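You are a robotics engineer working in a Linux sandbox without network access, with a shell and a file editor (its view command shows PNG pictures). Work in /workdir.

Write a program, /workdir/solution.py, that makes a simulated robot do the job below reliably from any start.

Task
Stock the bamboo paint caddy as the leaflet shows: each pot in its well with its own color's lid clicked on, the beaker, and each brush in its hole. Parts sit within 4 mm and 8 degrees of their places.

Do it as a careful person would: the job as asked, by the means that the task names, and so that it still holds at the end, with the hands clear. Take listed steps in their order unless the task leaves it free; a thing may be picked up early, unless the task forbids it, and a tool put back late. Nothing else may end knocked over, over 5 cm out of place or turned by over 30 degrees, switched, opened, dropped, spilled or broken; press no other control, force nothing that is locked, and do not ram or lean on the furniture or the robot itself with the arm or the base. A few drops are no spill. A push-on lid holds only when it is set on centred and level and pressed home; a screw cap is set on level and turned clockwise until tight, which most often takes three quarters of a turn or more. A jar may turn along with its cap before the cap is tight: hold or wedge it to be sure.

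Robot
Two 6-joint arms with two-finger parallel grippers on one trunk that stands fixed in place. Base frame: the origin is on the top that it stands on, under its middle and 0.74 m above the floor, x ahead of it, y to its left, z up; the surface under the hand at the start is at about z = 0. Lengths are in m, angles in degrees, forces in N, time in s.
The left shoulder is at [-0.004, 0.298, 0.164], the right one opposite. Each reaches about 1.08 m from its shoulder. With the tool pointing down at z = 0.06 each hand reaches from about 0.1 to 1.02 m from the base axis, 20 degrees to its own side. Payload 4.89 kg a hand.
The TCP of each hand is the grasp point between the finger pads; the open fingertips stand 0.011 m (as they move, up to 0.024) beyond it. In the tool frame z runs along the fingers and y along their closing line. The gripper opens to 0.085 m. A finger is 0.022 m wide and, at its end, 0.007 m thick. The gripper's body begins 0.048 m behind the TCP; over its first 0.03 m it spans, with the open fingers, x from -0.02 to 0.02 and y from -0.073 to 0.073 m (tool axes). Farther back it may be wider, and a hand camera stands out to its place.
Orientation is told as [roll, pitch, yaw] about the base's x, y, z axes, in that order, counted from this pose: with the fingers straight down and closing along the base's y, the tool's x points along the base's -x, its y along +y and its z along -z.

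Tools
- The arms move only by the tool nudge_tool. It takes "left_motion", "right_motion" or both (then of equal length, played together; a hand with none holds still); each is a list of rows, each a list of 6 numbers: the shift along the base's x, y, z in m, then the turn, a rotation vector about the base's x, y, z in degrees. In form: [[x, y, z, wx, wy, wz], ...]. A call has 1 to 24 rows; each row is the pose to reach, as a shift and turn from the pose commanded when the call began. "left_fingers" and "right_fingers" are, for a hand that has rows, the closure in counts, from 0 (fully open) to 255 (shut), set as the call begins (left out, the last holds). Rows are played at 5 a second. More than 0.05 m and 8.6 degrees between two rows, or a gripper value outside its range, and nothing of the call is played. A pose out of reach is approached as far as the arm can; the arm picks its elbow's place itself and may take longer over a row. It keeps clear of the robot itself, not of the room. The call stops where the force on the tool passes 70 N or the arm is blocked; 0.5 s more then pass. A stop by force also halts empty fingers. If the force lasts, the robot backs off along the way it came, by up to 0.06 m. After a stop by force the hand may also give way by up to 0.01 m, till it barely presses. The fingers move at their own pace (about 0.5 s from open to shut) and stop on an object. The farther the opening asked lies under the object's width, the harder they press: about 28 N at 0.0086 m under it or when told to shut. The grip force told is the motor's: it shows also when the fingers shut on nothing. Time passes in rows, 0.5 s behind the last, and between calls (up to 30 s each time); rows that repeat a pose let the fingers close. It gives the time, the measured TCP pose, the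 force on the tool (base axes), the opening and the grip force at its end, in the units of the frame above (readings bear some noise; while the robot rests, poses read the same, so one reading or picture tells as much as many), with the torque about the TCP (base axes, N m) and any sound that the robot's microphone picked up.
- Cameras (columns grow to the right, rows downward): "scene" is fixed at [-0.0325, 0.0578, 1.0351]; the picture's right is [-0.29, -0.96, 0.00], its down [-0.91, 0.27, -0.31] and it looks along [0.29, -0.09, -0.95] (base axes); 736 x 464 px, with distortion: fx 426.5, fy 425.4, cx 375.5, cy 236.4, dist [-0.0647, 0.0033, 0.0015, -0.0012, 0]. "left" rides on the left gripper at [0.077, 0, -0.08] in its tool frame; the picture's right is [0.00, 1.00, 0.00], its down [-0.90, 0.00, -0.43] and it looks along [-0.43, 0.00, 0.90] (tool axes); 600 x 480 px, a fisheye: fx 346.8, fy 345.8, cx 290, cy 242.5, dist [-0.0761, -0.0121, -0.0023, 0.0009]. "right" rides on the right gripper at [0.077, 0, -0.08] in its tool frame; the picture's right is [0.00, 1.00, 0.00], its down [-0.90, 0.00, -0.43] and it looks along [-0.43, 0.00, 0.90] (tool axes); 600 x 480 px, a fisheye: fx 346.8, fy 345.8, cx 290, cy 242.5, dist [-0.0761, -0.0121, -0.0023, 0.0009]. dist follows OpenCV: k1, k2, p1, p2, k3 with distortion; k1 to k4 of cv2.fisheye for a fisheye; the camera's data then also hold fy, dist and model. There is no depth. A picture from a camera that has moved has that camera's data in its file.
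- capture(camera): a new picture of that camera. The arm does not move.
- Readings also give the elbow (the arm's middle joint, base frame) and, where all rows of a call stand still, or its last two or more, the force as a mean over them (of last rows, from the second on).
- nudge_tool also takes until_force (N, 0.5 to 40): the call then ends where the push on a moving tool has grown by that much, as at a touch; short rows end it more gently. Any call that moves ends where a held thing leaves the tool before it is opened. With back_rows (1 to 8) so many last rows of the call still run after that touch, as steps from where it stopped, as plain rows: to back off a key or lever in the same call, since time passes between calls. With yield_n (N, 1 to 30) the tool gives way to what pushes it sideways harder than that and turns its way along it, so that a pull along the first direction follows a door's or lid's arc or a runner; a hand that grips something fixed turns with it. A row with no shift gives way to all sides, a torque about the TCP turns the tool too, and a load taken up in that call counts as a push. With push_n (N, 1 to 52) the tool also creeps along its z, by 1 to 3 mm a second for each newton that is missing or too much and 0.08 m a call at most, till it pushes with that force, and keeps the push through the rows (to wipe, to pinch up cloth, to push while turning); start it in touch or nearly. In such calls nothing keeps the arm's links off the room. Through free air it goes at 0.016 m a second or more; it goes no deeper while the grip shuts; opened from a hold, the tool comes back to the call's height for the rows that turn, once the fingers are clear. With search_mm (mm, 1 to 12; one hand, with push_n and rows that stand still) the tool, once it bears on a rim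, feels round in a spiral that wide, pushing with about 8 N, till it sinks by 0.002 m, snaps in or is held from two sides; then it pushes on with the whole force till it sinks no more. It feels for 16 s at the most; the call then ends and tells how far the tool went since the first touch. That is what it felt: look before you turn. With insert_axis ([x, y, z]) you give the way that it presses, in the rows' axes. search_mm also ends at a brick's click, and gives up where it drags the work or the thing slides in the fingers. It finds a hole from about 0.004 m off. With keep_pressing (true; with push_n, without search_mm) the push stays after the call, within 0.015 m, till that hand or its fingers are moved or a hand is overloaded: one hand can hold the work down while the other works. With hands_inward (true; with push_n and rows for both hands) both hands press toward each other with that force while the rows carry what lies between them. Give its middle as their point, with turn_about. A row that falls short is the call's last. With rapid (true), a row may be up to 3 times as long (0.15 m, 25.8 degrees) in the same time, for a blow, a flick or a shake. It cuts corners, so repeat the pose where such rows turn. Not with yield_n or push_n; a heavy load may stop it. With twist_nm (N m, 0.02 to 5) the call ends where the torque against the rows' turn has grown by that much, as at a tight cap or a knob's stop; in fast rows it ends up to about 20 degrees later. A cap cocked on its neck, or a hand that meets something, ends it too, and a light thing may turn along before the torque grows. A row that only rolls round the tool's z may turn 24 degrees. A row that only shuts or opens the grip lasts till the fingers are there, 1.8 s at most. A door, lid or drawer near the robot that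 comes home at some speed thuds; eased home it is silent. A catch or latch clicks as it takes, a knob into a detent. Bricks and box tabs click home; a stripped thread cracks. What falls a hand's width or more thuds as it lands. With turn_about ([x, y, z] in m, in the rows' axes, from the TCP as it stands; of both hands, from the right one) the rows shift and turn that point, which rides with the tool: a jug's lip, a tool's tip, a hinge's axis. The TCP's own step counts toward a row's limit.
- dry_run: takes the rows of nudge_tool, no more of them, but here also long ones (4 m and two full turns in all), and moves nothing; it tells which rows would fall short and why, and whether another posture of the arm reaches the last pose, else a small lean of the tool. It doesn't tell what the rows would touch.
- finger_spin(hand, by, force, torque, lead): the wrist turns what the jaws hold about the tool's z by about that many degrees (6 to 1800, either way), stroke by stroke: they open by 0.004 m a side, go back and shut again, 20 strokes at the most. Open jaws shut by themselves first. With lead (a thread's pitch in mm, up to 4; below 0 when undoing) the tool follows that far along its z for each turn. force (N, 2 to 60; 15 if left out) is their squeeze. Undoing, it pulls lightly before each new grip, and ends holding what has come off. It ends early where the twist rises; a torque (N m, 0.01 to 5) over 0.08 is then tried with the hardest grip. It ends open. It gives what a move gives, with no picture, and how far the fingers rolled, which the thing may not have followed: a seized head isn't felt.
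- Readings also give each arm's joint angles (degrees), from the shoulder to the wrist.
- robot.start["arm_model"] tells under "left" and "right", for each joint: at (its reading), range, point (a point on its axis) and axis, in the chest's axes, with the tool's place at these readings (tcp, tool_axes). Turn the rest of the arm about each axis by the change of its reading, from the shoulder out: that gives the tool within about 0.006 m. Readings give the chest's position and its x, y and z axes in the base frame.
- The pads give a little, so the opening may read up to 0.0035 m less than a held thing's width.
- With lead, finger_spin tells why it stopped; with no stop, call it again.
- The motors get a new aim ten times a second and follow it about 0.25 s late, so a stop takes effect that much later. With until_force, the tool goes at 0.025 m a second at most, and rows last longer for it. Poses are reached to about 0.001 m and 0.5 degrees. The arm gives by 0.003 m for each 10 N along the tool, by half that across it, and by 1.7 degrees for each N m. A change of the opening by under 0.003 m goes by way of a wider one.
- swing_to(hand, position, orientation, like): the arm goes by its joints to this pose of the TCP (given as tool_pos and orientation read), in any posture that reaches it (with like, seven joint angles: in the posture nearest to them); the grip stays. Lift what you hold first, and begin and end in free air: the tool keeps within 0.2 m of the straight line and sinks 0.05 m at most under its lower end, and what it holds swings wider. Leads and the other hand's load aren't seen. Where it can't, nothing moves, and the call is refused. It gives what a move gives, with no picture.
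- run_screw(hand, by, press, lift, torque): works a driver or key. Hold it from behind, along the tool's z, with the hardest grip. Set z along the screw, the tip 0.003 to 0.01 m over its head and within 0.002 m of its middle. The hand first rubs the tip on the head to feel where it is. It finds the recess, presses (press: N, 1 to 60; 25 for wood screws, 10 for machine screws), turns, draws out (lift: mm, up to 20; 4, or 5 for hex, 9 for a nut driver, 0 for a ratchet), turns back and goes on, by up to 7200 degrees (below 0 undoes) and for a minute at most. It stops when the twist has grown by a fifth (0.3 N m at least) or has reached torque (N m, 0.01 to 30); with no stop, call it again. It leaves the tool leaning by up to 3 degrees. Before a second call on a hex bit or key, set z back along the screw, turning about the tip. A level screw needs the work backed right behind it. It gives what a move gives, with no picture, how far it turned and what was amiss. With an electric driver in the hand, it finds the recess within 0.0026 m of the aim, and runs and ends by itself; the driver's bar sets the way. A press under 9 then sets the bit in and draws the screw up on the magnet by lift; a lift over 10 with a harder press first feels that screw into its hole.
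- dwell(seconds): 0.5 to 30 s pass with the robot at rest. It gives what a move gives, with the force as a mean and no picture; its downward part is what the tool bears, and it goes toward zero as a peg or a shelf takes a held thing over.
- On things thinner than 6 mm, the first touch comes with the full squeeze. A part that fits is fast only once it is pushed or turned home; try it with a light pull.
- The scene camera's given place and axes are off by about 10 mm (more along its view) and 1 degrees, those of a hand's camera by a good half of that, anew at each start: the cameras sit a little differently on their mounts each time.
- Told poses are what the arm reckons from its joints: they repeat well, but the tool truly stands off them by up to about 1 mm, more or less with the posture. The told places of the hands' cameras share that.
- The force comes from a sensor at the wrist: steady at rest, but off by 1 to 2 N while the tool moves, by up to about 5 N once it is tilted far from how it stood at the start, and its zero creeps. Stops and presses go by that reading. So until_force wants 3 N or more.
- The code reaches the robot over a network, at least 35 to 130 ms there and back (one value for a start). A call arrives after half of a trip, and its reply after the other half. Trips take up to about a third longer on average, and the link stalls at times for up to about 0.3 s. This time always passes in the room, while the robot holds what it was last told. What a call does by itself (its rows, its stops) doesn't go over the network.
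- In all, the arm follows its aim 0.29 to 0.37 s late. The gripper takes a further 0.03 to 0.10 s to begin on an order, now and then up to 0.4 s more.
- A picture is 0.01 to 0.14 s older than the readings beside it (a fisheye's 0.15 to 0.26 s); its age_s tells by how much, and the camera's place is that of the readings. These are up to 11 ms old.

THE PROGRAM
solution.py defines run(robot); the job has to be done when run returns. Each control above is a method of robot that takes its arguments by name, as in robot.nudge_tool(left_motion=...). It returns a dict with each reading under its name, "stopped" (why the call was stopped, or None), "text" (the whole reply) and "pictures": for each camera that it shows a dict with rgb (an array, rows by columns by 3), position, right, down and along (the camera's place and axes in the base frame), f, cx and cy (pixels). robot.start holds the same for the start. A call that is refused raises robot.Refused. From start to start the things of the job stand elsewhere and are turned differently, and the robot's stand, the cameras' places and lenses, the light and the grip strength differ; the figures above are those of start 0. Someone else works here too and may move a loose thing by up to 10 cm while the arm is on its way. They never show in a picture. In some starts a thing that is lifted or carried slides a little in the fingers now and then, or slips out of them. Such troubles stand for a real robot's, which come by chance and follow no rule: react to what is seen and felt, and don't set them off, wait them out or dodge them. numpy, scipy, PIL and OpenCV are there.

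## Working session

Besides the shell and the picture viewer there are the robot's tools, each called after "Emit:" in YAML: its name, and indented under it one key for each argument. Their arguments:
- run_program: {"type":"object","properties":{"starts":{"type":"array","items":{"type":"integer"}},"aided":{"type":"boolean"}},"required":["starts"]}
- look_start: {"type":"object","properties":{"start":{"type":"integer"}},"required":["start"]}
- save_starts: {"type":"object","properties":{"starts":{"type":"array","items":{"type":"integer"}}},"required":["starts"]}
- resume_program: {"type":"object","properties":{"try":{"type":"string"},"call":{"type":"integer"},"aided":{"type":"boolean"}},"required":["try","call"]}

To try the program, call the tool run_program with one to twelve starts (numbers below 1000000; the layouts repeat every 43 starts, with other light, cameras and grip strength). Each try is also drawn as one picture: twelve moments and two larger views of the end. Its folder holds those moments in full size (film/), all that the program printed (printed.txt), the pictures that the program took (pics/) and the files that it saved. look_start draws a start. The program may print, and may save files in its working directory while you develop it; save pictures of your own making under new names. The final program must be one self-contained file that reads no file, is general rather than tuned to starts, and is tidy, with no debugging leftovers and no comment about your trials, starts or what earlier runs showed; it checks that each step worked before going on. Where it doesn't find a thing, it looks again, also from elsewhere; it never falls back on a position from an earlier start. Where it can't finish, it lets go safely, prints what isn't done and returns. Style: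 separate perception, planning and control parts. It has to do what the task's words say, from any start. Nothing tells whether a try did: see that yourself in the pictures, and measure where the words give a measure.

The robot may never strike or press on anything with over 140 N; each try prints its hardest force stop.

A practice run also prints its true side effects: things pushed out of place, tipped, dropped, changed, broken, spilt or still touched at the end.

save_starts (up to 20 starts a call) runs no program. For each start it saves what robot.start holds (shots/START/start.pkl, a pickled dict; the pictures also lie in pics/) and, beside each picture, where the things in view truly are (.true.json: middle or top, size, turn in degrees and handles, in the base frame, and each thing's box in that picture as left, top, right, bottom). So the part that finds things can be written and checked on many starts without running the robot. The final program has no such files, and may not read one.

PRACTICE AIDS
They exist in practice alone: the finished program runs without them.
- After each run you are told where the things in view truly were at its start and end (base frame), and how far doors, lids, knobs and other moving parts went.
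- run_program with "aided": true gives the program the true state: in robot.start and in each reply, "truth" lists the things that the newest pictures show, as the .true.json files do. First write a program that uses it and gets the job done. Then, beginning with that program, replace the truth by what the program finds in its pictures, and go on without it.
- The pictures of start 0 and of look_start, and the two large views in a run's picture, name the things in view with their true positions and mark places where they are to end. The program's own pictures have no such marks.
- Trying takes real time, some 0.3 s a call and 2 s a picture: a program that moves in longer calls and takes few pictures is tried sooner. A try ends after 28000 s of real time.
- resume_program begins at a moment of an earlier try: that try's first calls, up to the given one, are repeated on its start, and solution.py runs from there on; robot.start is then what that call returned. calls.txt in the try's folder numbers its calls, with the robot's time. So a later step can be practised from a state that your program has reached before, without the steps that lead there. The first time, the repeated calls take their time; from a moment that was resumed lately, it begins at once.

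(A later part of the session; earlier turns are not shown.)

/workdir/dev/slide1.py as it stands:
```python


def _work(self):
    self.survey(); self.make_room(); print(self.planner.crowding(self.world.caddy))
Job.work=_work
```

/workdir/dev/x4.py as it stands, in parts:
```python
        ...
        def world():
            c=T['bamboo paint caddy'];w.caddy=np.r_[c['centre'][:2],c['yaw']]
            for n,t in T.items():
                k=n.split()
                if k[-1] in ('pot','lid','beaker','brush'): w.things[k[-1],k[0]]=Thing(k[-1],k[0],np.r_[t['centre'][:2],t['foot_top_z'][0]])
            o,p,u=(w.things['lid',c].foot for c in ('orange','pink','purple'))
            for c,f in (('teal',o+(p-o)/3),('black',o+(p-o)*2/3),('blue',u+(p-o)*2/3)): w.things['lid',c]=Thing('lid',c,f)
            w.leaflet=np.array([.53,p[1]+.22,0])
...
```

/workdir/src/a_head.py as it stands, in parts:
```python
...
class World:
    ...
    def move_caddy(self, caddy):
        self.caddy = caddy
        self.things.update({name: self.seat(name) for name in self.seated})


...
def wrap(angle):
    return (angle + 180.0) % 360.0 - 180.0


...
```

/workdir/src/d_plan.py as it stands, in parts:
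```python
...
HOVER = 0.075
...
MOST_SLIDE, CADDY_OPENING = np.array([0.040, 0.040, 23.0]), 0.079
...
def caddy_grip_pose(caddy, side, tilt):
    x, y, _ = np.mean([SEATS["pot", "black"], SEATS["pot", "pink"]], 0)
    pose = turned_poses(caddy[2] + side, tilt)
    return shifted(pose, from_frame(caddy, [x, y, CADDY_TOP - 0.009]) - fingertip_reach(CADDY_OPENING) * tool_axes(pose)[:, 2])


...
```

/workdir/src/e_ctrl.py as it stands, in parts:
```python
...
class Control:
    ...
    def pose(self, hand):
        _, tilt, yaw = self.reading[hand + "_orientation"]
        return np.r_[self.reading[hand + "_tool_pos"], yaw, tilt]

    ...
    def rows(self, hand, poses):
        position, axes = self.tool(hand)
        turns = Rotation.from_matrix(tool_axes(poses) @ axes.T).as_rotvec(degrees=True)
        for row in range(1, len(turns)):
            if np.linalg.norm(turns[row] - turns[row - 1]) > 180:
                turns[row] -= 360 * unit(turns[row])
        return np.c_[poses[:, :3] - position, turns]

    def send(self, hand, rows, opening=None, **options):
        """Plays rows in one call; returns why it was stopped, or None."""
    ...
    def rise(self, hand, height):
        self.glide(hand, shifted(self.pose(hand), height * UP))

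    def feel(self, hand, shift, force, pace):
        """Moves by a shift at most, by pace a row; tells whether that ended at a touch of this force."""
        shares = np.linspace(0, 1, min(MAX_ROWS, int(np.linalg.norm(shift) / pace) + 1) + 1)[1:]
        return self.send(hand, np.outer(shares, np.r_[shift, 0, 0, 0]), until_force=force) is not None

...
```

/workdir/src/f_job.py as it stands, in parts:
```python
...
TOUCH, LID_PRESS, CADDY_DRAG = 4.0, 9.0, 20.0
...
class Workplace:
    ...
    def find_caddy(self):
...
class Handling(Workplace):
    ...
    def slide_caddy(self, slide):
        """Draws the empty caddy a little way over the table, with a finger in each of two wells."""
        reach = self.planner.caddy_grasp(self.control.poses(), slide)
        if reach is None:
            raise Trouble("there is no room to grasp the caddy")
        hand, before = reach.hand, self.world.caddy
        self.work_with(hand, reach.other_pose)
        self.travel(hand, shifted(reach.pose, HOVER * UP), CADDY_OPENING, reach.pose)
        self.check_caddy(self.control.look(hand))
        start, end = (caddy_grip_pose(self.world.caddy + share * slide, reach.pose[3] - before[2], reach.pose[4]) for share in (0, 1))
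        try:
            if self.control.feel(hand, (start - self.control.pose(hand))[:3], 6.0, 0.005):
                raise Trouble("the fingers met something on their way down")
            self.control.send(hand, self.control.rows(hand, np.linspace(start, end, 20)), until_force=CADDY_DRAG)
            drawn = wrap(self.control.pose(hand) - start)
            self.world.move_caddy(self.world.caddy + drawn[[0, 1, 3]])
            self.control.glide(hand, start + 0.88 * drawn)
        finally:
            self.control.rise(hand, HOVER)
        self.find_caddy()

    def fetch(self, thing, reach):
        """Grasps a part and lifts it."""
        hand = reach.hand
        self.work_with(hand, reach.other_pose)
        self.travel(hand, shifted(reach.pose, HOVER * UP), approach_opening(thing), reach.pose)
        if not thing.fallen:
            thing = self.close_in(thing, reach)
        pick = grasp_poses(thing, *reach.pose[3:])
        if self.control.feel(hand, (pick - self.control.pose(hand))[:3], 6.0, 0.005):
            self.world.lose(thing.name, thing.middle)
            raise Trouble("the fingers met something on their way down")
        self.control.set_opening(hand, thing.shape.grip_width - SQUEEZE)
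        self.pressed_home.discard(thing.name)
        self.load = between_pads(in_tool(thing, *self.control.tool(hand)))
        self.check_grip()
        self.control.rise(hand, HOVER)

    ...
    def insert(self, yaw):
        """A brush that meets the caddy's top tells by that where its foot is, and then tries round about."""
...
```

```bash
cd /workdir; sed -n 112,142p src/f_job.py; cat src/e_ctrl.py
```

```text
            self.world.lose(name, self.world.caddy)
        self.world.clutter = find_clutter(views, self.world)

    def relocate(self, name):
        """Looks for a lost part, however it stands or lies; tells whether it was found."""
        tried = []
        for view in self.sweep(self.world.lost[name], []):
            for place in likely_places(view, name, self.world):
                tries = sum(apart(place, old) < 0.025 for old in tried)
                if tries < 2:
                    tried.append(place)
                    views = self.look_round(place, 0.28 if name[0] == "brush" else 0.22, 35 * tries)
                    found = fit_anyhow(views, name, place) if len(views) > 1 else None
                    if found is not None:
                        self.world.find(found)
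                        return True
        return False

    def look_round(self, place, distance, yaw):
        """Views of a place from near by and from several sides."""
        views = []
        for side in (-70, 0, 70):
            with contextlib.suppress(Trouble):
                views.append(self.look_at(place, distance, yaw + side))
        return views

    def notice(self, view, around):
        """Takes note of loose parts near a place that are no longer where they were."""
        for name, thing in self.world.things.items():
            if name not in self.world.seated and apart(thing.foot, around) < 0.2 and thing.kind in ("pot", "beaker"):
                self.world.things[name] = follow_up(view, thing) or thing
# ======================================================================================
# Control
# ======================================================================================

ROW_SHIFT, ROW_TURN, MAX_ROWS = 0.040, 7.5, 24
RUN_IN = 0.016


class Trouble(Exception):
    """A step did not go as meant; the job looks again and tries anew."""


def paced(leg):
    """The poses of a leg spaced into rows, with a gentle start and end."""
    steps = np.diff(leg, axis=0)
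    effort = np.maximum(np.linalg.norm(steps[:, :3], axis=1) / ROW_SHIFT, np.linalg.norm(steps[:, 3:], axis=1) / ROW_TURN)
    covered = np.r_[0, np.cumsum(effort)]
    ramp = [0.3, 0.7] if covered[-1] > 1 else [0.5]
    speeds = np.r_[ramp, np.ones(max(0, int(np.ceil(covered[-1] - 2)))), ramp[::-1]]
    marks = covered[-1] * np.cumsum(speeds) / speeds.sum()
    return np.stack([np.interp(marks, covered, column) for column in leg.T], -1)


class Control:
    """Drives the arms and the grippers, and takes the pictures."""

    def __init__(self, robot):
        self.robot = robot
        self.reading = robot.start
        self.mounts = {hand: np.zeros(6) for hand in HANDS}
        self.casts = {}
        self.at_rest = True
        self.clicks = 0

    def tool(self, hand):
        return read_tool(self.reading, hand)

    def pose(self, hand):
        _, tilt, yaw = self.reading[hand + "_orientation"]
        return np.r_[self.reading[hand + "_tool_pos"], yaw, tilt]

    def poses(self):
        return {hand: self.pose(hand) for hand in HANDS}

    def opening(self, hand):
        return self.reading[hand + "_gripper_width"]

    def rows(self, hand, poses):
        position, axes = self.tool(hand)
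        turns = Rotation.from_matrix(tool_axes(poses) @ axes.T).as_rotvec(degrees=True)
        for row in range(1, len(turns)):
            if np.linalg.norm(turns[row] - turns[row - 1]) > 180:
                turns[row] -= 360 * unit(turns[row])
        return np.c_[poses[:, :3] - position, turns]

    def send(self, hand, rows, opening=None, **options):
        """Plays rows in one call; returns why it was stopped, or None."""
        rows = np.asarray(rows, float)
        options[hand + "_motion"] = rows.tolist()
        if opening is not None:
            options[hand + "_fingers"] = int(np.clip(round(255 * (1 - opening / MAX_OPENING)), 0, 255))
        try:
            self.reading = self.robot.nudge_tool(**options)
        except self.robot.Refused as refusal:
            raise Trouble(f"a move was refused: {refusal}") from refusal
        self.at_rest = len(rows) > 1 and np.allclose(rows[-3:], rows[-1]) and not self.reading["stopped"]
        self.clicks += any(sound in self.reading["text"].partition("heard:")[2] for sound in ("snap", "click"))
        return self.reading["stopped"]

    def follow(self, hand, legs, opening=None):
        """Moves through free air along these legs and comes to rest at their end."""
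        poses = np.vstack([paced(leg) for leg in legs] + [legs[-1][-1]] * 2)
        for part in np.array_split(poses, -(-len(poses) // (MAX_ROWS - 1))):
            stopped = self.send(hand, self.rows(hand, part), opening)
            if stopped:
                raise Trouble(stopped)
            miss = self.rows(hand, part[-1:])[0]
            if np.linalg.norm(miss[:3]) > 0.012 or np.linalg.norm(miss[3:]) > 4:
                raise Trouble(f"the {hand} hand fell short of its pose")

    def glide(self, hand, goal, opening=None):
        """Moves straight to a pose nearby."""
        start = self.pose(hand)
        start[3] = goal[3] + wrap(start[3] - goal[3])
        self.follow(hand, [np.array([start, goal])], opening)

    def rise(self, hand, height):
        self.glide(hand, shifted(self.pose(hand), height * UP))

    def feel(self, hand, shift, force, pace):
        """Moves by a shift at most, by pace a row; tells whether that ended at a touch of this force."""
        shares = np.linspace(0, 1, min(MAX_ROWS, int(np.linalg.norm(shift) / pace) + 1) + 1)[1:]
        return self.send(hand, np.outer(shares, np.r_[shift, 0, 0, 0]), until_force=force) is not None

    def steer_down(self, hand, point, target):
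        """Comes down from RUN_IN above till a point of the tool is at a target, or till a touch. A joint that turns
        back overshoots, so what the arm leaves over is worked off on the way down, and only in part at each step."""
        for height in np.linspace(RUN_IN, 0.0, 5)[1:]:
            position, axes = self.tool(hand)
            miss = target + height * UP - position - axes @ point
            share = 0.6 * (np.linalg.norm(miss[:2]) > 0.00035)
            if (share or not height) and self.feel(hand, miss * [share, share, 1.0], 6.0, 0.006):
                return

    def set_opening(self, hand, opening):
        self.send(hand, np.zeros((2, 6)), opening)

    def in_reach(self, hand, legs):
        """Asks the robot whether it would get all along these legs."""
        poses = np.vstack(legs)
        poses = poses[np.unique(np.linspace(0, len(poses) - 1, MAX_ROWS).round().astype(int))]
        try:
            answer = self.robot.dry_run(**{hand + "_motion": self.rows(hand, poses).tolist()})
        except self.robot.Refused:
            return False
        return "fall short" not in answer["text"]

    def look(self, hand):
        if not self.at_rest:
            self.send(hand, np.zeros((2, 6)))
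        picture = self.robot.capture(camera=hand)["pictures"][hand]
        view = View(picture, *self.tool(hand), self.opening(hand), self.mounts[hand], self.casts.get(hand))
        self.casts[hand] = view.cast
        return view
```

```bash
cd /workdir; cat src/d_plan.py
```

```text
def corner_gap(*beyond):
    """Distance to a solid, from the distances beyond its faces."""
    beyond = np.stack(beyond)
    return np.linalg.norm(np.maximum(beyond, 0), axis=0) + np.minimum(beyond.max(0), 0)


def thing_gap(points, thing):
    offset = points - thing.middle
    along = offset @ thing.axis
    across = np.linalg.norm(offset - along[..., None] * thing.axis, axis=-1)
    return corner_gap(across - thing.shape.radius, abs(along) - thing.shape.height / 2)


def caddy_gap(points, caddy):
    x, y, z = np.moveaxis(into_frame(caddy, points), -1, 0)
    return corner_gap(abs(x) - CADDY_HALF[0], abs(y) - CADDY_HALF[1], z - CADDY_TOP)


def leaflet_gap(points, leaflet):
    """Distance to the leaflet, to the wall behind it, and to what may stand in line with it at other workplaces."""
    x, y, z = np.moveaxis(into_frame(leaflet, points), -1, 0)
    lean = np.radians(LEAFLET_LEAN)
    front = np.maximum(z * np.sin(lean) - x * np.cos(lean), z - LEAFLET_LENGTH * np.cos(lean))
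    return np.minimum(corner_gap(front, np.minimum(abs(y) - LEAFLET_WIDTH / 2, WORKPLACE_HALF - abs(y))), WALL_BEHIND - x)


MAST = [
    (np.array([0.0, 0.0, 0.0]), np.array([0.0, 0.0, 0.03]), 0.051),
    (np.array([0.0, 0.0, 0.0]), np.array([0.0, 0.0, 0.09]), 0.030),
    (np.array([0.062, -0.014, 0.097]), np.array([-0.08, -0.014, 0.097]), 0.014),
    (np.array([0.062, 0.014, 0.097]), np.array([-0.08, 0.014, 0.097]), 0.014),
    (np.array([0.007, 0.0, 0.10]), np.array([-0.176, 0.0, 0.80]), 0.020),
]
BODY_MARGIN, FURNITURE_MARGIN, TRAVEL_MARGIN = 0.022, 0.012, 0.015
WORKPLACE_HALF, WALL_BEHIND = 0.58, 0.26
TILTS, BRUSH_TILTS = (0, 10, -10, 20, -20, 30, -30, 40), (0, -5, 5, -10, 10, -15, -20, -30, -40, -47)
LEAST_TILT, MOST_TILT = -50, 55
RESTING_LEANS = {"pot": 81, "beaker": 84, "brush": 90, "lid": 76}
YAWS = np.arange(-180.0, 180.0, 10.0)
HOVER = 0.075
SHOULDER_SWEEP, MOST_CROWDING = 0.245, 0.035
MOST_SLIDE, CADDY_OPENING = np.array([0.040, 0.040, 23.0]), 0.079
POLAR_SCALE = np.array([0.008, 1.0, 1.0, 0.002, 0.004])


@dataclass(frozen=True)
class Setting:
    """What counts for one hand's clearances, besides its pose."""
    hand: str
    other_pose: np.ndarray
    opening: float
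    load: Thing = None
    ignore: tuple = ()
    close_up: bool = False


@dataclass(frozen=True)
class Reach:
    """A pose for a hand, with the pose in which the other one waits meanwhile."""
    hand: str
    other_pose: np.ndarray
    pose: np.ndarray
    cost: float


def other(hand):
    return HANDS[hand == HANDS[0]]


def shifted(poses, shift):
    moved = np.array(poses, float)
    moved[..., :3] += shift
    return moved


def turned_poses(yaw, tilt):
    yaw, tilt = np.broadcast_arrays(yaw, tilt)
    return np.stack([0 * yaw, 0 * yaw, 0 * yaw, yaw, tilt], -1).astype(float)


def held_over(poses, points, ground):
    """The poses, raised as far as it takes to keep these points of the tool above a height."""
    lowest = poses[..., 2] + (tool_axes(poses)[..., 2, :] @ np.transpose(points)).min(-1)
    return shifted(poses, np.multiply.outer(np.maximum(ground - lowest, 0), UP))


def fingertips(thing):
    """The corners of the fingers' ends when they hold this part, with a little room beyond them."""
    return np.array([[x, 0.0, fingertip_reach(thing.shape.grip_width) + 0.0024] for x in (-0.011, 0.011)])


def grasp_poses(thing, yaw, tilt):
    poses = turned_poses(yaw, tilt)
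    poses = shifted(poses, thing.at(thing.shape.grip_height) - thing.shape.grip_depth * tool_axes(poses)[..., 2])
    return held_over(poses, fingertips(thing), max(thing.fallen * thing.rims()[:, 2].min(), 0.0))


def grasp_choices(thing, target):
    """Ways to grasp a part so that it can be set down like the target, as (cost, yaws, tilt), the cheapest first.
    The pads lie along its axis, and on the way to its seat the camera must see it well."""
    tilts = BRUSH_TILTS if thing.kind == "brush" else TILTS
    if thing.lean < 5:
        return [(abs(tilt) / 4, YAWS, tilt) for tilt in tilts]
    least, most = (LEAST_TILT, MOST_TILT) if target.fallen else (min(tilts), max(tilts))
    choices = []
    for side, tilt in itertools.product((1, -1), range(LEAST_TILT, MOST_TILT + 1, 5)):
        yaws = YAWS if thing.lean > 175 else np.array([bearing(side * thing.axis)])
        last_tilt = tilt + side * (target.lean - thing.lean)
        if least - 2 <= last_tilt <= most + 2:
            choices.append(((tilt / 25) ** 2 + (last_tilt / 25) ** 2, yaws, tilt))
    return sorted(choices, key=lambda choice: choice[0])


def place_poses(load, target, yaw):
    """Poses in which a held part is placed like the target; the yaw is free only for an upright one."""
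    tilt = np.degrees(np.arctan2(load.axis[0], -load.axis[2]))
    if target.lean > 5:
        side = -np.sign(tilt)
        yaw, tilt = [bearing(side * target.axis)], tilt + side * target.lean
    poses = turned_poses(yaw, tilt)
    poses = shifted(poses, target.foot - tool_axes(poses) @ load.foot)
    return held_over(poses, np.vstack([fingertips(load), load.rims()]), 0.0)


def caddy_grip_pose(caddy, side, tilt):
    x, y, _ = np.mean([SEATS["pot", "black"], SEATS["pot", "pink"]], 0)
    pose = turned_poses(caddy[2] + side, tilt)
    return shifted(pose, from_frame(caddy, [x, y, CADDY_TOP - 0.009]) - fingertip_reach(CADDY_OPENING) * tool_axes(pose)[:, 2])


def sighting_poses(place):
    """Poses drawn back from a place so far that the held part no longer hides it."""
    return shifted(place, -0.095 * tool_axes(place)[..., 2])


def view_poses(target, distance, yaw, tilt):
    """Poses whose camera has the target in the part of the picture that the fingers leave free."""
    poses = turned_poses(yaw, tilt)
    sight = CAMERA_AXES @ unit([0.0, -0.15, 1.0])
    return shifted(poses, target - np.einsum("pij,pj->pi", tool_axes(poses), CAMERA_PLACE + distance * sight))


def behind_mast(poses):
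    """Whether the mast hides the places of these poses from a hand that hovers over them."""
    sights = tool_axes(poses) @ CAMERA_PLACE + HOVER * UP
    points = poses[:, :3] + np.linspace(0, 1, 12)[:, None, None] * sights
    return np.min([capsule_gap(points, *capsule) for capsule in MAST], (0, 1)) < 0.015


def approach_opening(thing):
    return thing.shape.grip_width + (0.018 if thing.kind == "brush" else 0.013)


def release_opening(thing):
    return thing.shape.grip_width + (0.014 if thing.kind == "brush" else 0.008)


class Planner:
    """Chooses poses and paths that keep the arms clear of the robot and of the room."""

    def __init__(self, start, world):
        self.arms = {hand: Arm(start, hand) for hand in HANDS}
        self.world = world
        self.random = np.random.default_rng(0)
        self.variety = 0.0

    def floor(self, points):
        """The height up to which there may be things that are not known as yet, or not one by one."""
        if self.world.leaflet is None or self.world.caddy is None:
            return 0.28
        if self.world.clutter is not None:
            return 0.03
        return np.where(caddy_gap(points * [1, 1, 0], self.world.caddy) < 0.06, 0.07, 0.16)

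    def slack(self, poses, setting):
        """For each pose, the least clearance beyond the margin; below zero it is not to be taken."""
        poses = np.atleast_2d(poses)
        easy, links = self.arms[setting.hand].posture(poses)
        balls = hand_balls(setting.opening)
        if setting.load is not None:
            shape = setting.load.shape
            heights = np.linspace(0, shape.height, 2 + int(shape.height / 0.05))
            skin = np.vstack([circle(setting.load.at(h), setting.load.axis, shape.radius, 6)[0] for h in heights])
            balls = np.vstack([balls, np.c_[skin, np.full(len(skin), 0.002)]])
        centres = poses[:, None, :3] + np.einsum("pij,bj->pbi", tool_axes(poses), balls[:, :3])
        wrist, wrist_radii = link_balls(links, ("wrist 1", "wrist 2", "wrist 3"))
        centres, radii = np.hstack([centres, wrist]), np.r_[balls[:, 3], wrist_radii]

        margin = 0.001 if setting.close_up else TRAVEL_MARGIN
        gaps = [centres[..., 2] - (0.0 if setting.close_up else self.floor(centres)) - margin]
        for start, end, radius in (links[name] for name in ("base", "shoulder", "upper arm")):
            gaps.append(capsule_gap(centres, start[:, None], end[:, None], radius) - BODY_MARGIN)
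        slack = (np.min(gaps, 0) - radii).min(1)

        arm, arm_radii = link_balls(links, ("shoulder", "upper arm", "elbow", "forearm"))
        centres, radii = np.hstack([centres, arm]), np.r_[radii, arm_radii]
        gaps = [capsule_gap(centres, *capsule) - FURNITURE_MARGIN for capsule in MAST]
        gaps += [capsule_gap(centres, *capsule) - BODY_MARGIN
                 for capsule in self.arm_capsules(other(setting.hand), setting.other_pose)]
        gaps += [thing_gap(centres, thing) - margin
                 for name, thing in self.world.things.items() if name not in setting.ignore]
        if self.world.caddy is not None:
            gaps.append(caddy_gap(centres, self.world.caddy) - margin)
        if self.world.leaflet is not None:
            gaps.append(leaflet_gap(centres, self.world.leaflet) - FURNITURE_MARGIN - margin)
        return np.where(easy, np.minimum(slack, (np.min(gaps, 0) - radii).min(1)), -1.0)

    def arm_capsules(self, hand, pose):
        _, links = self.arms[hand].posture(pose[None])
        along = tool_axes(pose)[:, 2]
        capsules = [(start[0], end[0], radius) for start, end, radius in links.values()]
        return capsules + [(pose[:3] - 0.06 * along, pose[:3] - 0.11 * along, 0.105)]

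    def rest_poses(self, hand):
        """Poses in which an arm waits out of the other one's way."""
        arm = self.arms[hand]
        return arm.from_polar([(-arm.side * outward, reach, height, 0, 0) for outward, reach, height in (
            (25, 0.40, 0.38), (0, 0.30, 0.55), (-25, 0.28, 0.62), (70, 0.40, 0.38))])

    def awkwardness(self, hand, poses):
        """A cost for strained postures; after a failure it holds some chance, so that other poses get their turn."""
        _, reach, _, yaw, _ = self.arms[hand].to_polar(poses).T
        chance = self.variety * self.random.uniform(size=len(poses))
        strain = (yaw / 120) ** 2 + 10 * np.maximum(0.22 - reach, 0) + 10 * np.maximum(reach - 0.8, 0)
        return strain + 4 * behind_mast(poses) + chance

    def stroke_cost(self, poses, setting):
        """Cost of coming straight down to each pose and leaving it again; infinite where there is no room."""
        close_up = replace(setting, close_up=True, load=None)
        stages = [(shifted(poses, lift * UP), close_up) for lift in (0.0, 0.015, 0.035, 0.055)]
        stages.append((shifted(poses, HOVER * UP), replace(setting, load=None)))
        if setting.load is not None:
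            stages.append((sighting_poses(poses), setting))
        slack = np.where((LEAST_TILT - 10 < poses[:, 4]) & (poses[:, 4] < MOST_TILT + 5), np.inf, -1.0)
        for stage, stage_setting in stages:
            alive = slack > 0
            if alive.any():
                slack[alive] = np.minimum(slack[alive], self.slack(stage[alive], stage_setting))
        return np.where(slack > 0, self.awkwardness(setting.hand, poses) + 0.01 / (abs(slack) + 0.001), np.inf)

    def swings_clear(self, hand, start, goal, things):
        """Whether the shoulder, which turns with the arm whatever its path, clears these things between two poses."""
        arm = self.arms[hand]
        _, links = arm.posture(arm.from_polar(np.linspace(*arm.to_polar([start, goal]), 30)))
        _, ends, radius = links["shoulder"]
        return all(thing_gap(ends, thing).min() > radius + TRAVEL_MARGIN for thing in things)

    def best_reach(self, hands, present, options):
        """The cheapest of the (cost, pose) that options(hand, other pose) yields; None if none has room."""
        best, things = Reach(None, None, None, np.inf), self.world.things.values()
        pairs = [(0.3 * rank + 1.5 * (np.linalg.norm((rest - present[other(hand)])[:3]) > 0.02), hand, rest)
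                 for hand in hands for rank, rest in enumerate(self.rest_poses(other(hand)))]
        for bother, hand, rest in sorted(pairs, key=lambda pair: pair[0]):
            bother += self.variety * self.random.uniform()
            waiting = Setting(other(hand), self.rest_poses(hand)[0], MAX_OPENING)
            for cost, pose in options(hand, rest) if bother < best.cost else ():
                if (bother + cost < best.cost and self.swings_clear(hand, present[hand], pose, things)
                        and self.slack(rest, waiting)[0] > 0 and self.swings_clear(other(hand), present[other(hand)], rest, things)):
                    best = Reach(hand, rest, pose, bother + cost)
        return best if best.hand else None

    def viewpoint(self, hands, present, target, distance, yaw):
        """Where to look at a target from, if possible at this distance and this yaw from the arm's heading."""
        turned, farther, tilts = (grid.ravel() for grid in np.meshgrid(np.arange(-60.0, 61.0, 15.0), (0, 0.04, 0.09, 0.15), TILTS))

        def options(hand, rest):
            heading = bearing(target - self.arms[hand].shoulder)
            poses = view_poses(target, distance + farther[:, None], heading + yaw + turned, tilts)
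            cost = abs(turned) / 25 + 20 * farther + abs(tilts) / 10 + 0.3 * self.awkwardness(hand, poses)
            cost[self.slack(poses, Setting(hand, rest, MAX_OPENING)) < 0.003] = np.inf
            yield cost.min(), poses[cost.argmin()]

        return self.best_reach(hands, present, options)

    def place_options(self, load, target, hand, rest):
        """Yields the best pose; it costs more if the part, once there, would shut an arm in."""
        poses = place_poses(load, target, YAWS)
        ignore = (load.name, ("pot", load.colour)) if load.kind == "lid" else (load.name,)
        cost = self.stroke_cost(poses, Setting(hand, rest, release_opening(load), load, ignore))
        pose = poses[cost.argmin()]
        shut_in = [not self.swings_clear(arm, start, self.rest_poses(arm)[0], [target])
                   for arm, start in ((hand, pose), (other(hand), rest))]
        yield cost.min() + 10 * sum(shut_in), pose

    def place(self, hand, present, load, target):
        """How to set a held part down like the target."""
        return self.best_reach([hand], present, functools.partial(self.place_options, load, target))

    def picks(self, present, thing, targets):
        """Yields for each target how to grasp a part so that the same hand can set it down so; None where none can."""
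        @functools.cache
        def best_grasp(hand, rest, yaws, tilt):
            poses = grasp_poses(thing, np.array(yaws), tilt)
            cost = self.stroke_cost(poses, Setting(hand, np.array(rest), approach_opening(thing), ignore=(thing.name,)))
            return cost.min(), poses[cost.argmin()]

        def options(target, hand, rest):
            least = np.inf
            for strain, yaws, tilt in grasp_choices(thing, target):
                if strain > least:
                    return
                cost, pose = best_grasp(hand, tuple(rest), tuple(yaws), tilt)
                if strain + cost < least:
                    cost += strain + next(self.place_options(in_tool(thing, pose[:3], tool_axes(pose)), target, hand, rest))[0]
                    least = min(least, cost)
                    yield cost, pose

        for target in targets:
            yield self.best_reach(HANDS, present, functools.partial(options, target))

    def pick(self, present, thing):
        """How to grasp a part so that the same hand can seat it."""
        return next(self.picks(present, thing, [self.world.seat(thing.name)]))

    def stopovers(self, thing):
        """The part at free places: standing there if it can, else lying this way or that. A lid lies on its edge."""
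        spots, shape = self.free_spots(thing.foot)[:40], thing.shape
        axes = [turn(RESTING_LEANS[thing.kind] * way) @ UP for way in level(np.arange(0.0, 360.0, 45.0))]
        standing = [Thing(*thing.name, spot, UP, True) for spot in spots[::2]]
        lying = [Thing(*thing.name, spot + shape.foot_radius * UP - shape.height / 2 * axis * [1, 1, 0], axis, True)
                 for spot in spots[::3] for axis in axes]
        return lying if thing.kind == "brush" else standing + lying * bool(thing.lean > 60)

    def relay(self, present, thing):
        """A stopover from which a part can be seated, and how to grasp it to get it there; (None, None) if there is none."""
        stopovers = self.stopovers(thing)
        for stopover, reach in zip(stopovers, self.picks(present, thing, stopovers)):
            rested = Thing(*thing.name, stopover.foot * [1, 1, 0], UP, True) if thing.kind == "lid" else stopover
            if reach and self.pick(present, rested):
                return stopover, reach
        return None, None

    def obstacles(self):
        """Places on the table where something other than the caddy is."""
        marks = [self.world.clutter, sheet_points(self.world.leaflet, np.linspace(-1, 1, 100), 0.0)]
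        marks += [thing.rims() for thing in self.world.things.values()]
        marks += [circle(foot, UP, 0.08, 24)[0] for foot in [MAST[0][0]] + [arm.shoulder for arm in self.arms.values()]]
        return np.vstack(marks) * [1, 1, 0]

    def free_spots(self, near):
        """Bare places on the table between the robot and the leaflet, the nearest first."""
        spots = table_grid(0.04).reshape(-1, 3)
        gaps = [KDTree(self.obstacles()).query(spots)[0], caddy_gap(spots, self.world.caddy),
                -into_frame(self.world.leaflet, spots)[:, 0], spots[:, 0] - 0.08]
        spots = spots[np.min(gaps, 0) > 0.07]
        return spots[np.argsort(apart(spots, near) + apart(spots, self.world.caddy))]

    def crowding(self, caddy, colours=BRUSHES):
        """How far these brushes, once in the caddy, would stand inside the circles that the shoulders sweep."""
        holes = from_frame(caddy, [SEATS["brush", colour] for colour in colours])
        return sum(np.maximum(SHOULDER_SWEEP - apart(holes, arm.shoulder), 0).sum() for arm in self.arms.values())

    def caddy_slide(self):
        """A small move [x, y, yaw] of the caddy over bare table that takes its brush holes out of the shoulders' way."""
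        caddy, obstacles = self.world.caddy, self.obstacles()
        obstacles = obstacles[caddy_gap(obstacles, caddy) < 0.12]
        room = np.minimum(caddy_gap(obstacles, caddy) - 0.001, 0.018)
        steps = np.linspace(-1, 1, 9)
        slides = [np.array([x, y, yaw]) for x, y, yaw in itertools.product(steps, repeat=3) if np.hypot(x, y) < 1.07]
        slides.sort(key=lambda slide: self.crowding(caddy + slide * MOST_SLIDE) + 0.004 * np.linalg.norm(slide))
        return next(slide for slide in slides * MOST_SLIDE
                    if all((caddy_gap(obstacles, caddy + share * slide) > room).all() for share in (0.3, 0.6, 1.0)))

    def caddy_grasp(self, present, slide):
        """How to hook the open fingers into the empty caddy's two middle wells, for this move."""
        def options(hand, rest):
            for side, tilt in itertools.product((0, 180), (0, 10, -10)):
                poses = np.array([caddy_grip_pose(self.world.caddy + share * slide, side, tilt) for share in (0, 1)])
                yield abs(tilt) / 2 + self.stroke_cost(shifted(poses, 0.016 * UP), Setting(hand, rest, CADDY_OPENING)).max(), poses[0]

        return self.best_reach(HANDS, present, options)

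    def route(self, start, goal, setting, detour):
        """A clear path as a list of legs, each an array of poses; None if none is found.
        With a detour above zero it is not the shortest one, but one by chance."""
        arm = self.arms[setting.hand]
        ends = arm.to_polar([start, goal])
        least = min(0.0, self.slack(np.array([start, goal]), setting).min() - 0.001)
        nodes = [ends] + [ends + [0, 0, lift, 0, 0] for lift in (0.03, 0.07, 0.12, 0.2)]
        spread = self.random.uniform(-1, 1, (160, 5)) * [25, 0.15, 0.12, 40, 15 * (setting.load is None)]
        spread[:, 2] += 0.1
        nodes.append(ends[0] + self.random.uniform(0, 1, (160, 5)) * (ends[1] - ends[0]) + spread)
        nodes = np.vstack(nodes)
        nodes = np.vstack([ends, nodes[2:][self.slack(arm.from_polar(nodes[2:]), setting) > 0]])
        lengths = np.linalg.norm((nodes[:, None] - nodes) * POLAR_SCALE, axis=-1) + 0.03
        tolls = np.exp(detour * self.random.uniform(size=lengths.shape))
        legs = {}
        for _ in range(400):
            distance, before = dijkstra(lengths * tolls, indices=0, return_predecessors=True)
            if not np.isfinite(distance[1]):
                break
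            chain = [1]
            while chain[0]:
                chain.insert(0, before[chain[0]])
            for a, b in itertools.pairwise(chain):
                if (a, b) not in legs:
                    legs[a, b] = arm.from_polar(np.linspace(nodes[a], nodes[b], int(lengths[a, b] / 0.012)))
                    if self.slack(legs[a, b], setting).min() < least:
                        lengths[a, b] = lengths[b, a] = np.inf
                        break
            else:
                return [legs[pair] for pair in itertools.pairwise(chain)]
        return None
```

```bash
cd /workdir; for s in 5 6 12; do echo == $s; tail -14 runs/020_start$s/spy.txt | cut -c1-330; cat runs/020_start$s/printed.txt; done; cat dev/spy.py
```

```text
== 5
75 capture _work make_room slide_caddy
   # caddy [ 246.3 -202.6  194.9]
76 158.0 r 15 [0.2401, -0.2022, 0.0289] [-0.1, 0.3, 14.9] F [-0.3, -0.2, -0.3] w 0.0792 0.1
77 162.9 r 20 [0.2514, -0.1601, 0.0298] [0.1, -0.5, -7.7] F [1.0, -5.4, 2.4] w 0.0812 4.5
78 163.9 r 4 [0.2514, -0.1614, 0.0314] [0.4, -0.6, -7.0] F [-0.6, -1.7, 2.4] w 0.0804 0.9 stopped in row 3 (right hand): the held thing left the tool; the commanded pose is now the
79 165.8 r 6 [0.251, -0.1619, 0.1054] [-0.3, -0.7, -7.0] F [0.1, -1.5, -0.6] w 0.0792 0.0
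   # PRINT caddy: stopped in row 3 (right hand): the held thing left the tool; the commanded pose is now the measured one
80 167.2 r 4 [0.2511, -0.1619, 0.1054] [0.0, -0.3, -7.0] F [0.4, -0.7, -0.5] w 0.0792 0.1
   # PRINT 0.005740988841383771
81 dry_run
82 171.3 r 17 [0.4788, -0.4673, 0.3799] [0.1, -0.4, -24.7] F [0.2, -1.3, -0.9] w 0.0792 0.1
83 dry_run
84 172.8 l 4 [0.4797, 0.468, 0.3796] [0.0, 0.0, 24.9] F [-0.5, -0.3, -0.3] w 0.0852 0.1
   # PRINT Not done: black pot, teal pot, blue pot, purple pot, pink pot, orange pot, yellow pot, black lid, teal lid, blue lid, purple lid, pink lid, orange lid, yellow lid, white beaker, blue brush, green brush, red brush
caddy: stopped in row 3 (right hand): the held thing left the tool; the commanded pose is 
0.005740988841383771
Not done: black pot, teal pot, blue pot, purple pot, pink pot, orange pot, yellow pot, bla
== 6
   # caddy [ 182.9 -115.6  263.9]
54 112.3 r 15 [0.1797, -0.1206, 0.0291] [0.0, 0.1, 83.8] F [-0.4, -0.6, 0.3] w 0.0794 0.0
55 117.0 r 20 [0.1921, -0.0829, 0.029] [0.0, 0.1, 100.4] F [-0.3, -5.5, 2.8] w 0.08 0.1
56 118.4 r 4 [0.1918, -0.085, 0.029] [-0.5, -0.1, 98.6] F [-0.2, 3.5, 2.9] w 0.0794 0.0
57 120.2 r 6 [0.1904, -0.0869, 0.1035] [0.1, 0.2, 99.1] F [0.6, 0.0, 0.2] w 0.0794 0.0
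58 dry_run
59 122.9 r 10 [0.1826, -0.1087, 0.3074] [0.1, 0.0, 68.7] F [-0.1, -0.2, 0.3] w 0.0851 0.1
60 capture slide_caddy find_caddy look_at
   # PRINT 0.02434287897038942
61 dry_run
62 127.3 r 17 [0.479, -0.4674, 0.3801] [-0.1, 0.0, -25.0] F [0.5, -0.7, -0.4] w 0.0851 0.1
63 dry_run
64 128.8 l 4 [0.4797, 0.4673, 0.3804] [0.1, -0.1, 24.8] F [-0.4, -0.3, 0.5] w 0.0851 0.0
   # PRINT Not done: black pot, teal pot, blue pot, purple pot, pink pot, orange pot, yellow pot, black lid, teal lid, blue lid, purple lid, pink lid, orange lid, yellow lid, white beaker, blue brush, green brush, red brush
0.02434287897038942
Not done: black pot, teal pot, blue pot, purple pot, pink pot, orange pot, yellow pot, bla
== 12
   # caddy [ 202.1 -186.4  190.3]
82 176.2 r 16 [0.1957, -0.1855, 0.0282] [0.0, 0.2, 10.1] F [0.6, 0.1, 0.9] w 0.0792 0.1
83 180.9 r 20 [0.2267, -0.1629, 0.0295] [0.1, -0.2, -11.7] F [-3.3, 0.3, 6.8] w 0.0807 0.1
84 182.5 r 4 [0.2251, -0.1658, 0.0302] [0.1, -0.1, -10.0] F [5.3, 1.0, 3.9] w 0.0801 0.1
85 184.4 r 6 [0.2231, -0.1661, 0.1033] [-0.4, 0.2, -10.0] F [0.7, 0.5, 0.2] w 0.0792 0.1
86 dry_run
87 187.9 r 13 [0.2139, -0.1918, 0.3078] [0.2, 0.0, 56.1] F [0.6, 0.3, 0.4] w 0.0851 0.1
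88 capture slide_caddy find_caddy look_at
   # PRINT 0.042392185500853496
89 dry_run
90 192.0 r 15 [0.4792, -0.4678, 0.3804] [0.0, -0.1, -24.9] F [0.3, 0.6, 0.3] w 0.0851 0.0
91 dry_run
92 193.6 l 4 [0.4795, 0.4673, 0.3801] [-0.2, 0.1, 25.0] F [0.4, -0.4, 0.1] w 0.0851 0.1
   # PRINT Not done: black pot, teal pot, blue pot, purple pot, pink pot, orange pot, yellow pot, black lid, teal lid, blue lid, purple lid, pink lid, orange lid, yellow lid, white beaker, blue brush, green brush, red brush
0.042392185500853496
Not done: black pot, teal pot, blue pot, purple pot, pink pot, orange pot, yellow pot, bla


import pickle as _pickle, time as _time, traceback as _tb, builtins as _b
np.set_printoptions(precision=1,suppress=True,linewidth=250)
_LOG=None
def log(*a): _b.print('   #',*a,file=_LOG,flush=True)
_said=[None]
def print(*a):
    log('PRINT',*a)
    if a!=_said[0]: _b.print(*[str(x)[:90] for x in a])
    _said[0]=a
class Spy:
    """development wrapper: logs every call"""
    def __init__(s,r):
        global _LOG
        s.r=r; s.start=r.start; s.Refused=r.Refused; s.n=0; s.f=open('spy.pkl','wb'); _LOG=s.t=open('spy.txt','w'); s.job=None; s.seen=[]
        _pickle.dump(dict(n=0,name='start',args={},reply=r.start),s.f)
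    def __getattr__(s,name):
        def call(**a):
            try: r=getattr(s.r,name)(**a)
            except s.r.Refused as e:
                _b.print(s.n,name,'REFUSED',e,file=s.t,flush=True); raise
            s.n+=1;j=s.job;st=None
            if name=='capture':
                s.seen=r.get('truth') or []
                T=lambda t:t and (t.kind,t.colour,t.foot,t.axis);h=a['camera']
                st=dict(hand=h,tool=j.control.tool(h),opening=j.control.opening(h),mounts=dict(j.control.mounts),casts=dict(j.control.casts),load=T(j.load),things=[T(t) for t in j.world.things.values()],caddy=j.world.caddy,leaflet=j.world.leaflet,seated=set(j.world.seated),where=[f.name for f in _tb.extract_stack()[-5:-2]])
            _pickle.dump(dict(n=s.n,name=name,args=a,reply=r,state=st),s.f); s.f.flush()
            ex=[l for l in r['text'].split('\n') if not l.startswith(('left_','right_','chest','t:','left joints','right joints','taken','every row','truth','head pan'))]
            h='left' if 'left_motion' in a else 'right'
            if name=='nudge_tool': _b.print(s.n,r['t'],h[0],len(a[h+'_motion']),r[h+'_tool_pos'],r[h+'_orientation'],'F',r[h+'_force'],'w',r[h+'_gripper_width'],r[h+'_grip_force'],*[x[:90] for x in ex],file=s.t,flush=True)
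            else: _b.print(s.n,name,*(st['where'] if st else ex),file=s.t,flush=True)
            return r
        return call
def _wrap(cls,name,after):
    f=getattr(cls,name)
    def g(self,*a,**k):
        r=f(self,*a,**k); after(self,a,r); return r
    g.__name__=name; setattr(cls,name,g)
_wrap(Job,'__init__',lambda j,a,r:setattr(a[0],'job',j))
_wrap(Job,'touch_down',lambda j,a,r:log('touch',j.load.name,'short %.1f'%(r*1e3),'off',(j.held().foot-a[0])[:2]*1e3))
_wrap(Job,'relocate',lambda j,a,r:log('RELOCATE',a[0],r and (j.world.things[a[0]].middle*1e3,round(j.world.things[a[0]].lean),j.world.things[a[0]].fallen),_truth(j,a[0])))
_ful=follow_up_load
def follow_up_load(view,load):
    f=_ful(view,load);log('load',load.name,'moved',(f.value.foot-load.foot)*1e3,np.degrees(f.value.axis-load.axis)[:2],'tilt %.1f sup %.2f'%(np.degrees(np.arctan2(f.value.axis[0],-f.value.axis[2])),f.support));return f
_wrap(Job,'check_caddy',lambda j,a,r:log('caddy',j.world.caddy*[1e3,1e3,1]))
_wrap(Job,'stock',lambda j,a,r:log('STOCKED',a,a[0] in j.world.seated,round(_time.process_time())))
_wrap(Job,'survey',lambda j,a,r:log('SURVEY',j.world.caddy*[1e3,1e3,1],j.world.leaflet*[1e3,1e3,1],len(j.world.things),[m*[1e3,1e3,1e3,1,1,1] for m in j.control.mounts.values()],round(_time.process_time())))
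_fit_thing=fit_thing
def fit_thing(views,thing,*a,**k):
    f=_fit_thing(views,thing,*a,**k);w=[x.name for x in _tb.extract_stack()[-5:-1]]
    if 'best_of' not in w and 'sightings' not in w and 'notice' not in w: log('fit',w[-1],thing.name,f.value.foot*1e3,(f.value.foot-thing.foot)*1e3,np.degrees(f.value.axis[:2]),f'sup {f.support:.2f} view {f.in_view:.2f}')
    return f
_run=run
def run(robot):
    _run(Spy(robot))
def _truth(job,name):
    for t in job.control.robot.seen:
        k=t['name'].split()
        if (k[-1],k[0])==name: return t['centre'],t['tilt']
```

```bash
cd /workdir; cat dev/ed.py; python - <<'E'
import sys; sys.path.insert(0,'dev')
from ed import *
s=open('src/f_job.py').read()
old=s[s.index('        start, end = (caddy_grip_pose(self.world.caddy + share * slide'):s.index('    def fetch(self')]
new='''        start, end = (caddy_grip_pose(self.world.caddy + share * slide, reach.pose[3] - before[2], reach.pose[4]) for share in (0, 1))
        if not self.control.feel(hand, (start - self.control.pose(hand))[:3], 6.0, 0.005):
            self.control.send(hand, self.control.rows(hand, np.linspace(start, end, 20)), until_force=CADDY_DRAG)
            drawn = wrap(self.control.pose(hand) - start)
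            self.control.send(hand, self.control.rows(hand, np.tile(start + 0.92 * drawn, (2, 1))), CADDY_OPENING - 0.012)
            self.world.move_caddy(self.world.caddy + 0.8 * drawn[[0, 1, 3]])
        self.control.rise(hand, HOVER)
        self.find_caddy()

'''
s=s.replace(old,new); open('src/f_job.py','w').write(s)
s=open('src/d_plan.py').read()
s=s.replace("np.array([0.040, 0.040, 23.0]), 0.079","np.array([0.042, 0.042, 27.0]), 0.084"); open('src/d_plan.py','w').write(s)
E
sh dev/mk.sh dev/slide1.py
```

```text
def sub(f,a,b,n=1):
    p='/workdir/src/'+f;s=open(p).read();assert s.count(a)>=1,(f,a);open(p,'w').write(s.replace(a,b) if n==0 else s.replace(a,b,n))
def between(f,a,b,new):
    """replace from the start of a up to (not including) b"""
    p='/workdir/src/'+f;s=open(p).read();i=s.index(a);j=s.index(b,i+1) if b else len(s);open(p,'w').write(s[:i]+new+s[j:])
2127 solution.py
```

Emit:
run_program:
  starts: [5,6,12]
  aided: true

```text
start 5: the program ran to its end; ended at 174 s after 86 calls; force stops 0; side effects: none; picture: runs/021_start5/film.png
truly, at the start (base frame, m): bamboo paint caddy middle [0.246, -0.203, 0.012], turned -165.0 degrees; yellow paint pot middle [0.504, -0.04, 0.018], turned -169.0 degrees; orange paint pot middle [0.403, 0.141, 0.018], turned 103.0 degrees; pink paint pot middle [0.31, 0.152, 0.018], turned 136.0 degrees; purple paint pot middle [0.263, -0.031, 0.018], turned -111.0 degrees; blue paint pot middle [0.378, -0.031, 0.018], turned -162.0 degrees; teal paint pot middle [0.369, 0.063, 0.018], turned -131.0 degrees; black paint pot middle [0.17, 0.004, 0.018], turned 38.0 degrees; white beaker middle [0.495, -0.25, 0.031], turned 174.0 degrees; red mop brush middle [0.503, -0.539, 0.081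], turned -105.0 degrees; green filbert brush middle [0.445, -0.523, 0.076], turned -105.0 degrees; blue detail brush middle [0.561, -0.555, 0.071], turned -105.0 degrees; yellow pot lid middle [0.279, -0.447, 0.024], turned -91.0 degrees; orange pot lid middle [0.202, -0.368, 0.024], turned -91.0 degrees; pink pot lid middle [0.436, -0.372, 0.024], turned -91.0 degrees; purple pot lid middle [0.201, -0.446, 0.024], turned -91.0 degrees
truly, at the end (base frame, m): bamboo paint caddy middle [0.247, -0.169, 0.012], turned -179.0 degrees; yellow paint pot middle [0.504, -0.04, 0.018], turned -169.0 degrees; orange paint pot middle [0.403, 0.141, 0.018], turned 103.0 degrees; pink paint pot middle [0.31, 0.152, 0.018], turned 136.0 degrees; purple paint pot middle [0.263, -0.031, 0.018], turned -111.0 degrees; blue paint pot middle [0.378, -0.031, 0.018], turned -162.0 degrees; teal paint pot middle [0.369, 0.063, 0.018], turned -131.0 degrees; black paint pot middle [0.17, 0.004, 0.018], turned 38.0 degrees; white beaker middle [0.495, -0.25, 0.031], turned 174.0 degrees; red mop brush middle [0.503, -0.539, 0.081], turned -105.0 degrees; green filbert brush middle [0.445, -0.523, 0.076], turned -105.0 degrees; blue detail brush middle [0.561, -0.555, 0.071], turned -105.0 degrees; yellow pot lid middle [0.279, -0.447, 0.024], turned -91.0 degrees; orange pot lid middle [0.202, -0.368, 0.024], turned -91.0 degrees; pink pot lid middle [0.436, -0.372, 0.024], turned -91.0 degrees; purple pot lid middle [0.201, -0.446, 0.024], turned -91.0 degrees
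0.03550721807728063
Not done: black pot, teal pot, blue pot, purple pot, pink pot, orange pot, yellow pot, bla

start 6: the program ran to its end; ended at 128 s after 64 calls; force stops 0; side effects: none; picture: runs/021_start6/film.png
truly, at the start (base frame, m): bamboo paint caddy middle [0.183, -0.115, 0.012], turned -96.0 degrees; yellow paint pot middle [0.238, 0.206, 0.018], turned -71.0 degrees; orange paint pot middle [0.294, 0.094, 0.018], turned 49.0 degrees; pink paint pot middle [0.087, 0.11, 0.018], turned -14.0 degrees; purple paint pot middle [0.427, -0.145, 0.018], turned -26.0 degrees; blue paint pot middle [0.444, 0.044, 0.018], turned -165.0 degrees; teal paint pot middle [0.501, 0.223, 0.018], turned 3.0 degrees; black paint pot middle [0.479, 0.133, 0.018], turned 60.0 degrees; white beaker middle [0.342, -0.182, 0.031], turned -32.0 degrees; red mop brush middle [0.271, -0.498, 0.081], turned -86.0 degrees; green filbert brush middle [0.211, -0.502, 0.076], turned -86.0 degrees; blue detail brush middle [0.331, -0.494, 0.071], turned -86.0 degrees; yellow pot lid middle [0.277, -0.418, 0.024], turned -92.0 degrees; orange pot lid middle [0.201, -0.338, 0.024], turned -92.0 degrees; pink pot lid middle [0.435, -0.345, 0.024], turned -92.0 degrees; purple pot lid middle [0.199, -0.416, 0.024], turned -92.0 degrees
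truly, at the end (base frame, m): bamboo paint caddy middle [0.188, -0.078, 0.012], turned -92.0 degrees; yellow paint pot middle [0.238, 0.206, 0.018], turned -71.0 degrees; orange paint pot middle [0.294, 0.094, 0.018], turned 49.0 degrees; pink paint pot middle [0.087, 0.11, 0.018], turned -14.0 degrees; purple paint pot middle [0.427, -0.145, 0.018], turned -26.0 degrees; blue paint pot middle [0.444, 0.044, 0.018], turned -165.0 degrees; teal paint pot middle [0.501, 0.223, 0.018], turned 3.0 degrees; black paint pot middle [0.479, 0.133, 0.018], turned 60.0 degrees; white beaker middle [0.342, -0.182, 0.031], turned -32.0 degrees; red mop brush middle [0.271, -0.498, 0.081], turned -86.0 degrees; green filbert brush middle [0.211, -0.502, 0.076], turned -86.0 degrees; blue detail brush middle [0.331, -0.494, 0.071], turned -86.0 degrees; yellow pot lid middle [0.277, -0.418, 0.024], turned -92.0 degrees; orange pot lid middle [0.201, -0.338, 0.024], turned -92.0 degrees; pink pot lid middle [0.435, -0.345, 0.024], turned -92.0 degrees; purple pot lid middle [0.199, -0.416, 0.024], turned -92.0 degrees
0.023250114450074605
Not done: black pot, teal pot, blue pot, purple pot, pink pot, orange pot, yellow pot, bla

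start 12: the program ran to its end; ended at 195 s after 92 calls; force stops 0; side effects: none; picture: runs/021_start12/film.png
truly, at the start (base frame, m): bamboo paint caddy middle [0.202, -0.186, 0.012], turned -170.0 degrees; yellow paint pot middle [0.114, 0.082, 0.018], turned -127.0 degrees; orange paint pot middle [0.289, -0.008, 0.018], turned -1.0 degrees; pink paint pot middle [0.293, 0.202, 0.018], turned -18.0 degrees; purple paint pot middle [0.427, -0.09, 0.018], turned -133.0 degrees; blue paint pot middle [0.328, 0.101, 0.018], turned -133.0 degrees; teal paint pot middle [0.231, 0.067, 0.018], turned -119.0 degrees; black paint pot middle [0.113, -0.021, 0.018], turned 92.0 degrees; white beaker middle [0.61, 0.065, 0.031], turned 45.0 degrees; red mop brush middle [0.339, -0.546, 0.081], turned -86.0 degrees; green filbert brush middle [0.279, -0.55, 0.076], turned -86.0 degrees; blue detail brush middle [0.399, -0.542, 0.071], turned -86.0 degrees; yellow pot lid middle [0.289, -0.463, 0.024], turned -93.0 degrees; orange pot lid middle [0.216, -0.38, 0.024], turned -93.0 degrees; pink pot lid middle [0.45, -0.394, 0.024], turned -93.0 degrees; purple pot lid middle [0.211, -0.458, 0.024], turned -93.0 degrees
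truly, at the end (base frame, m): bamboo paint caddy middle [0.223, -0.163, 0.012], turned -177.0 degrees; yellow paint pot middle [0.114, 0.082, 0.018], turned -127.0 degrees; orange paint pot middle [0.289, -0.008, 0.018], turned -1.0 degrees; pink paint pot middle [0.293, 0.202, 0.018], turned -18.0 degrees; purple paint pot middle [0.427, -0.09, 0.018], turned -133.0 degrees; blue paint pot middle [0.328, 0.101, 0.018], turned -133.0 degrees; teal paint pot middle [0.231, 0.067, 0.018], turned -119.0 degrees; black paint pot middle [0.113, -0.021, 0.018], turned 92.0 degrees; white beaker middle [0.61, 0.065, 0.031], turned 45.0 degrees; red mop brush middle [0.339, -0.546, 0.081], turned -86.0 degrees; green filbert brush middle [0.279, -0.55, 0.076], turned -86.0 degrees; blue detail brush middle [0.399, -0.542, 0.071], turned -86.0 degrees; yellow pot lid middle [0.289, -0.463, 0.024], turned -93.0 degrees; orange pot lid middle [0.216, -0.38, 0.024], turned -93.0 degrees; pink pot lid middle [0.45, -0.394, 0.024], turned -93.0 degrees; purple pot lid middle [0.211, -0.458, 0.024], turned -93.0 degrees
0.03951360843739951
Not done: black pot, teal pot, blue pot, purple pot, pink pot, orange pot, yellow pot, bla
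```

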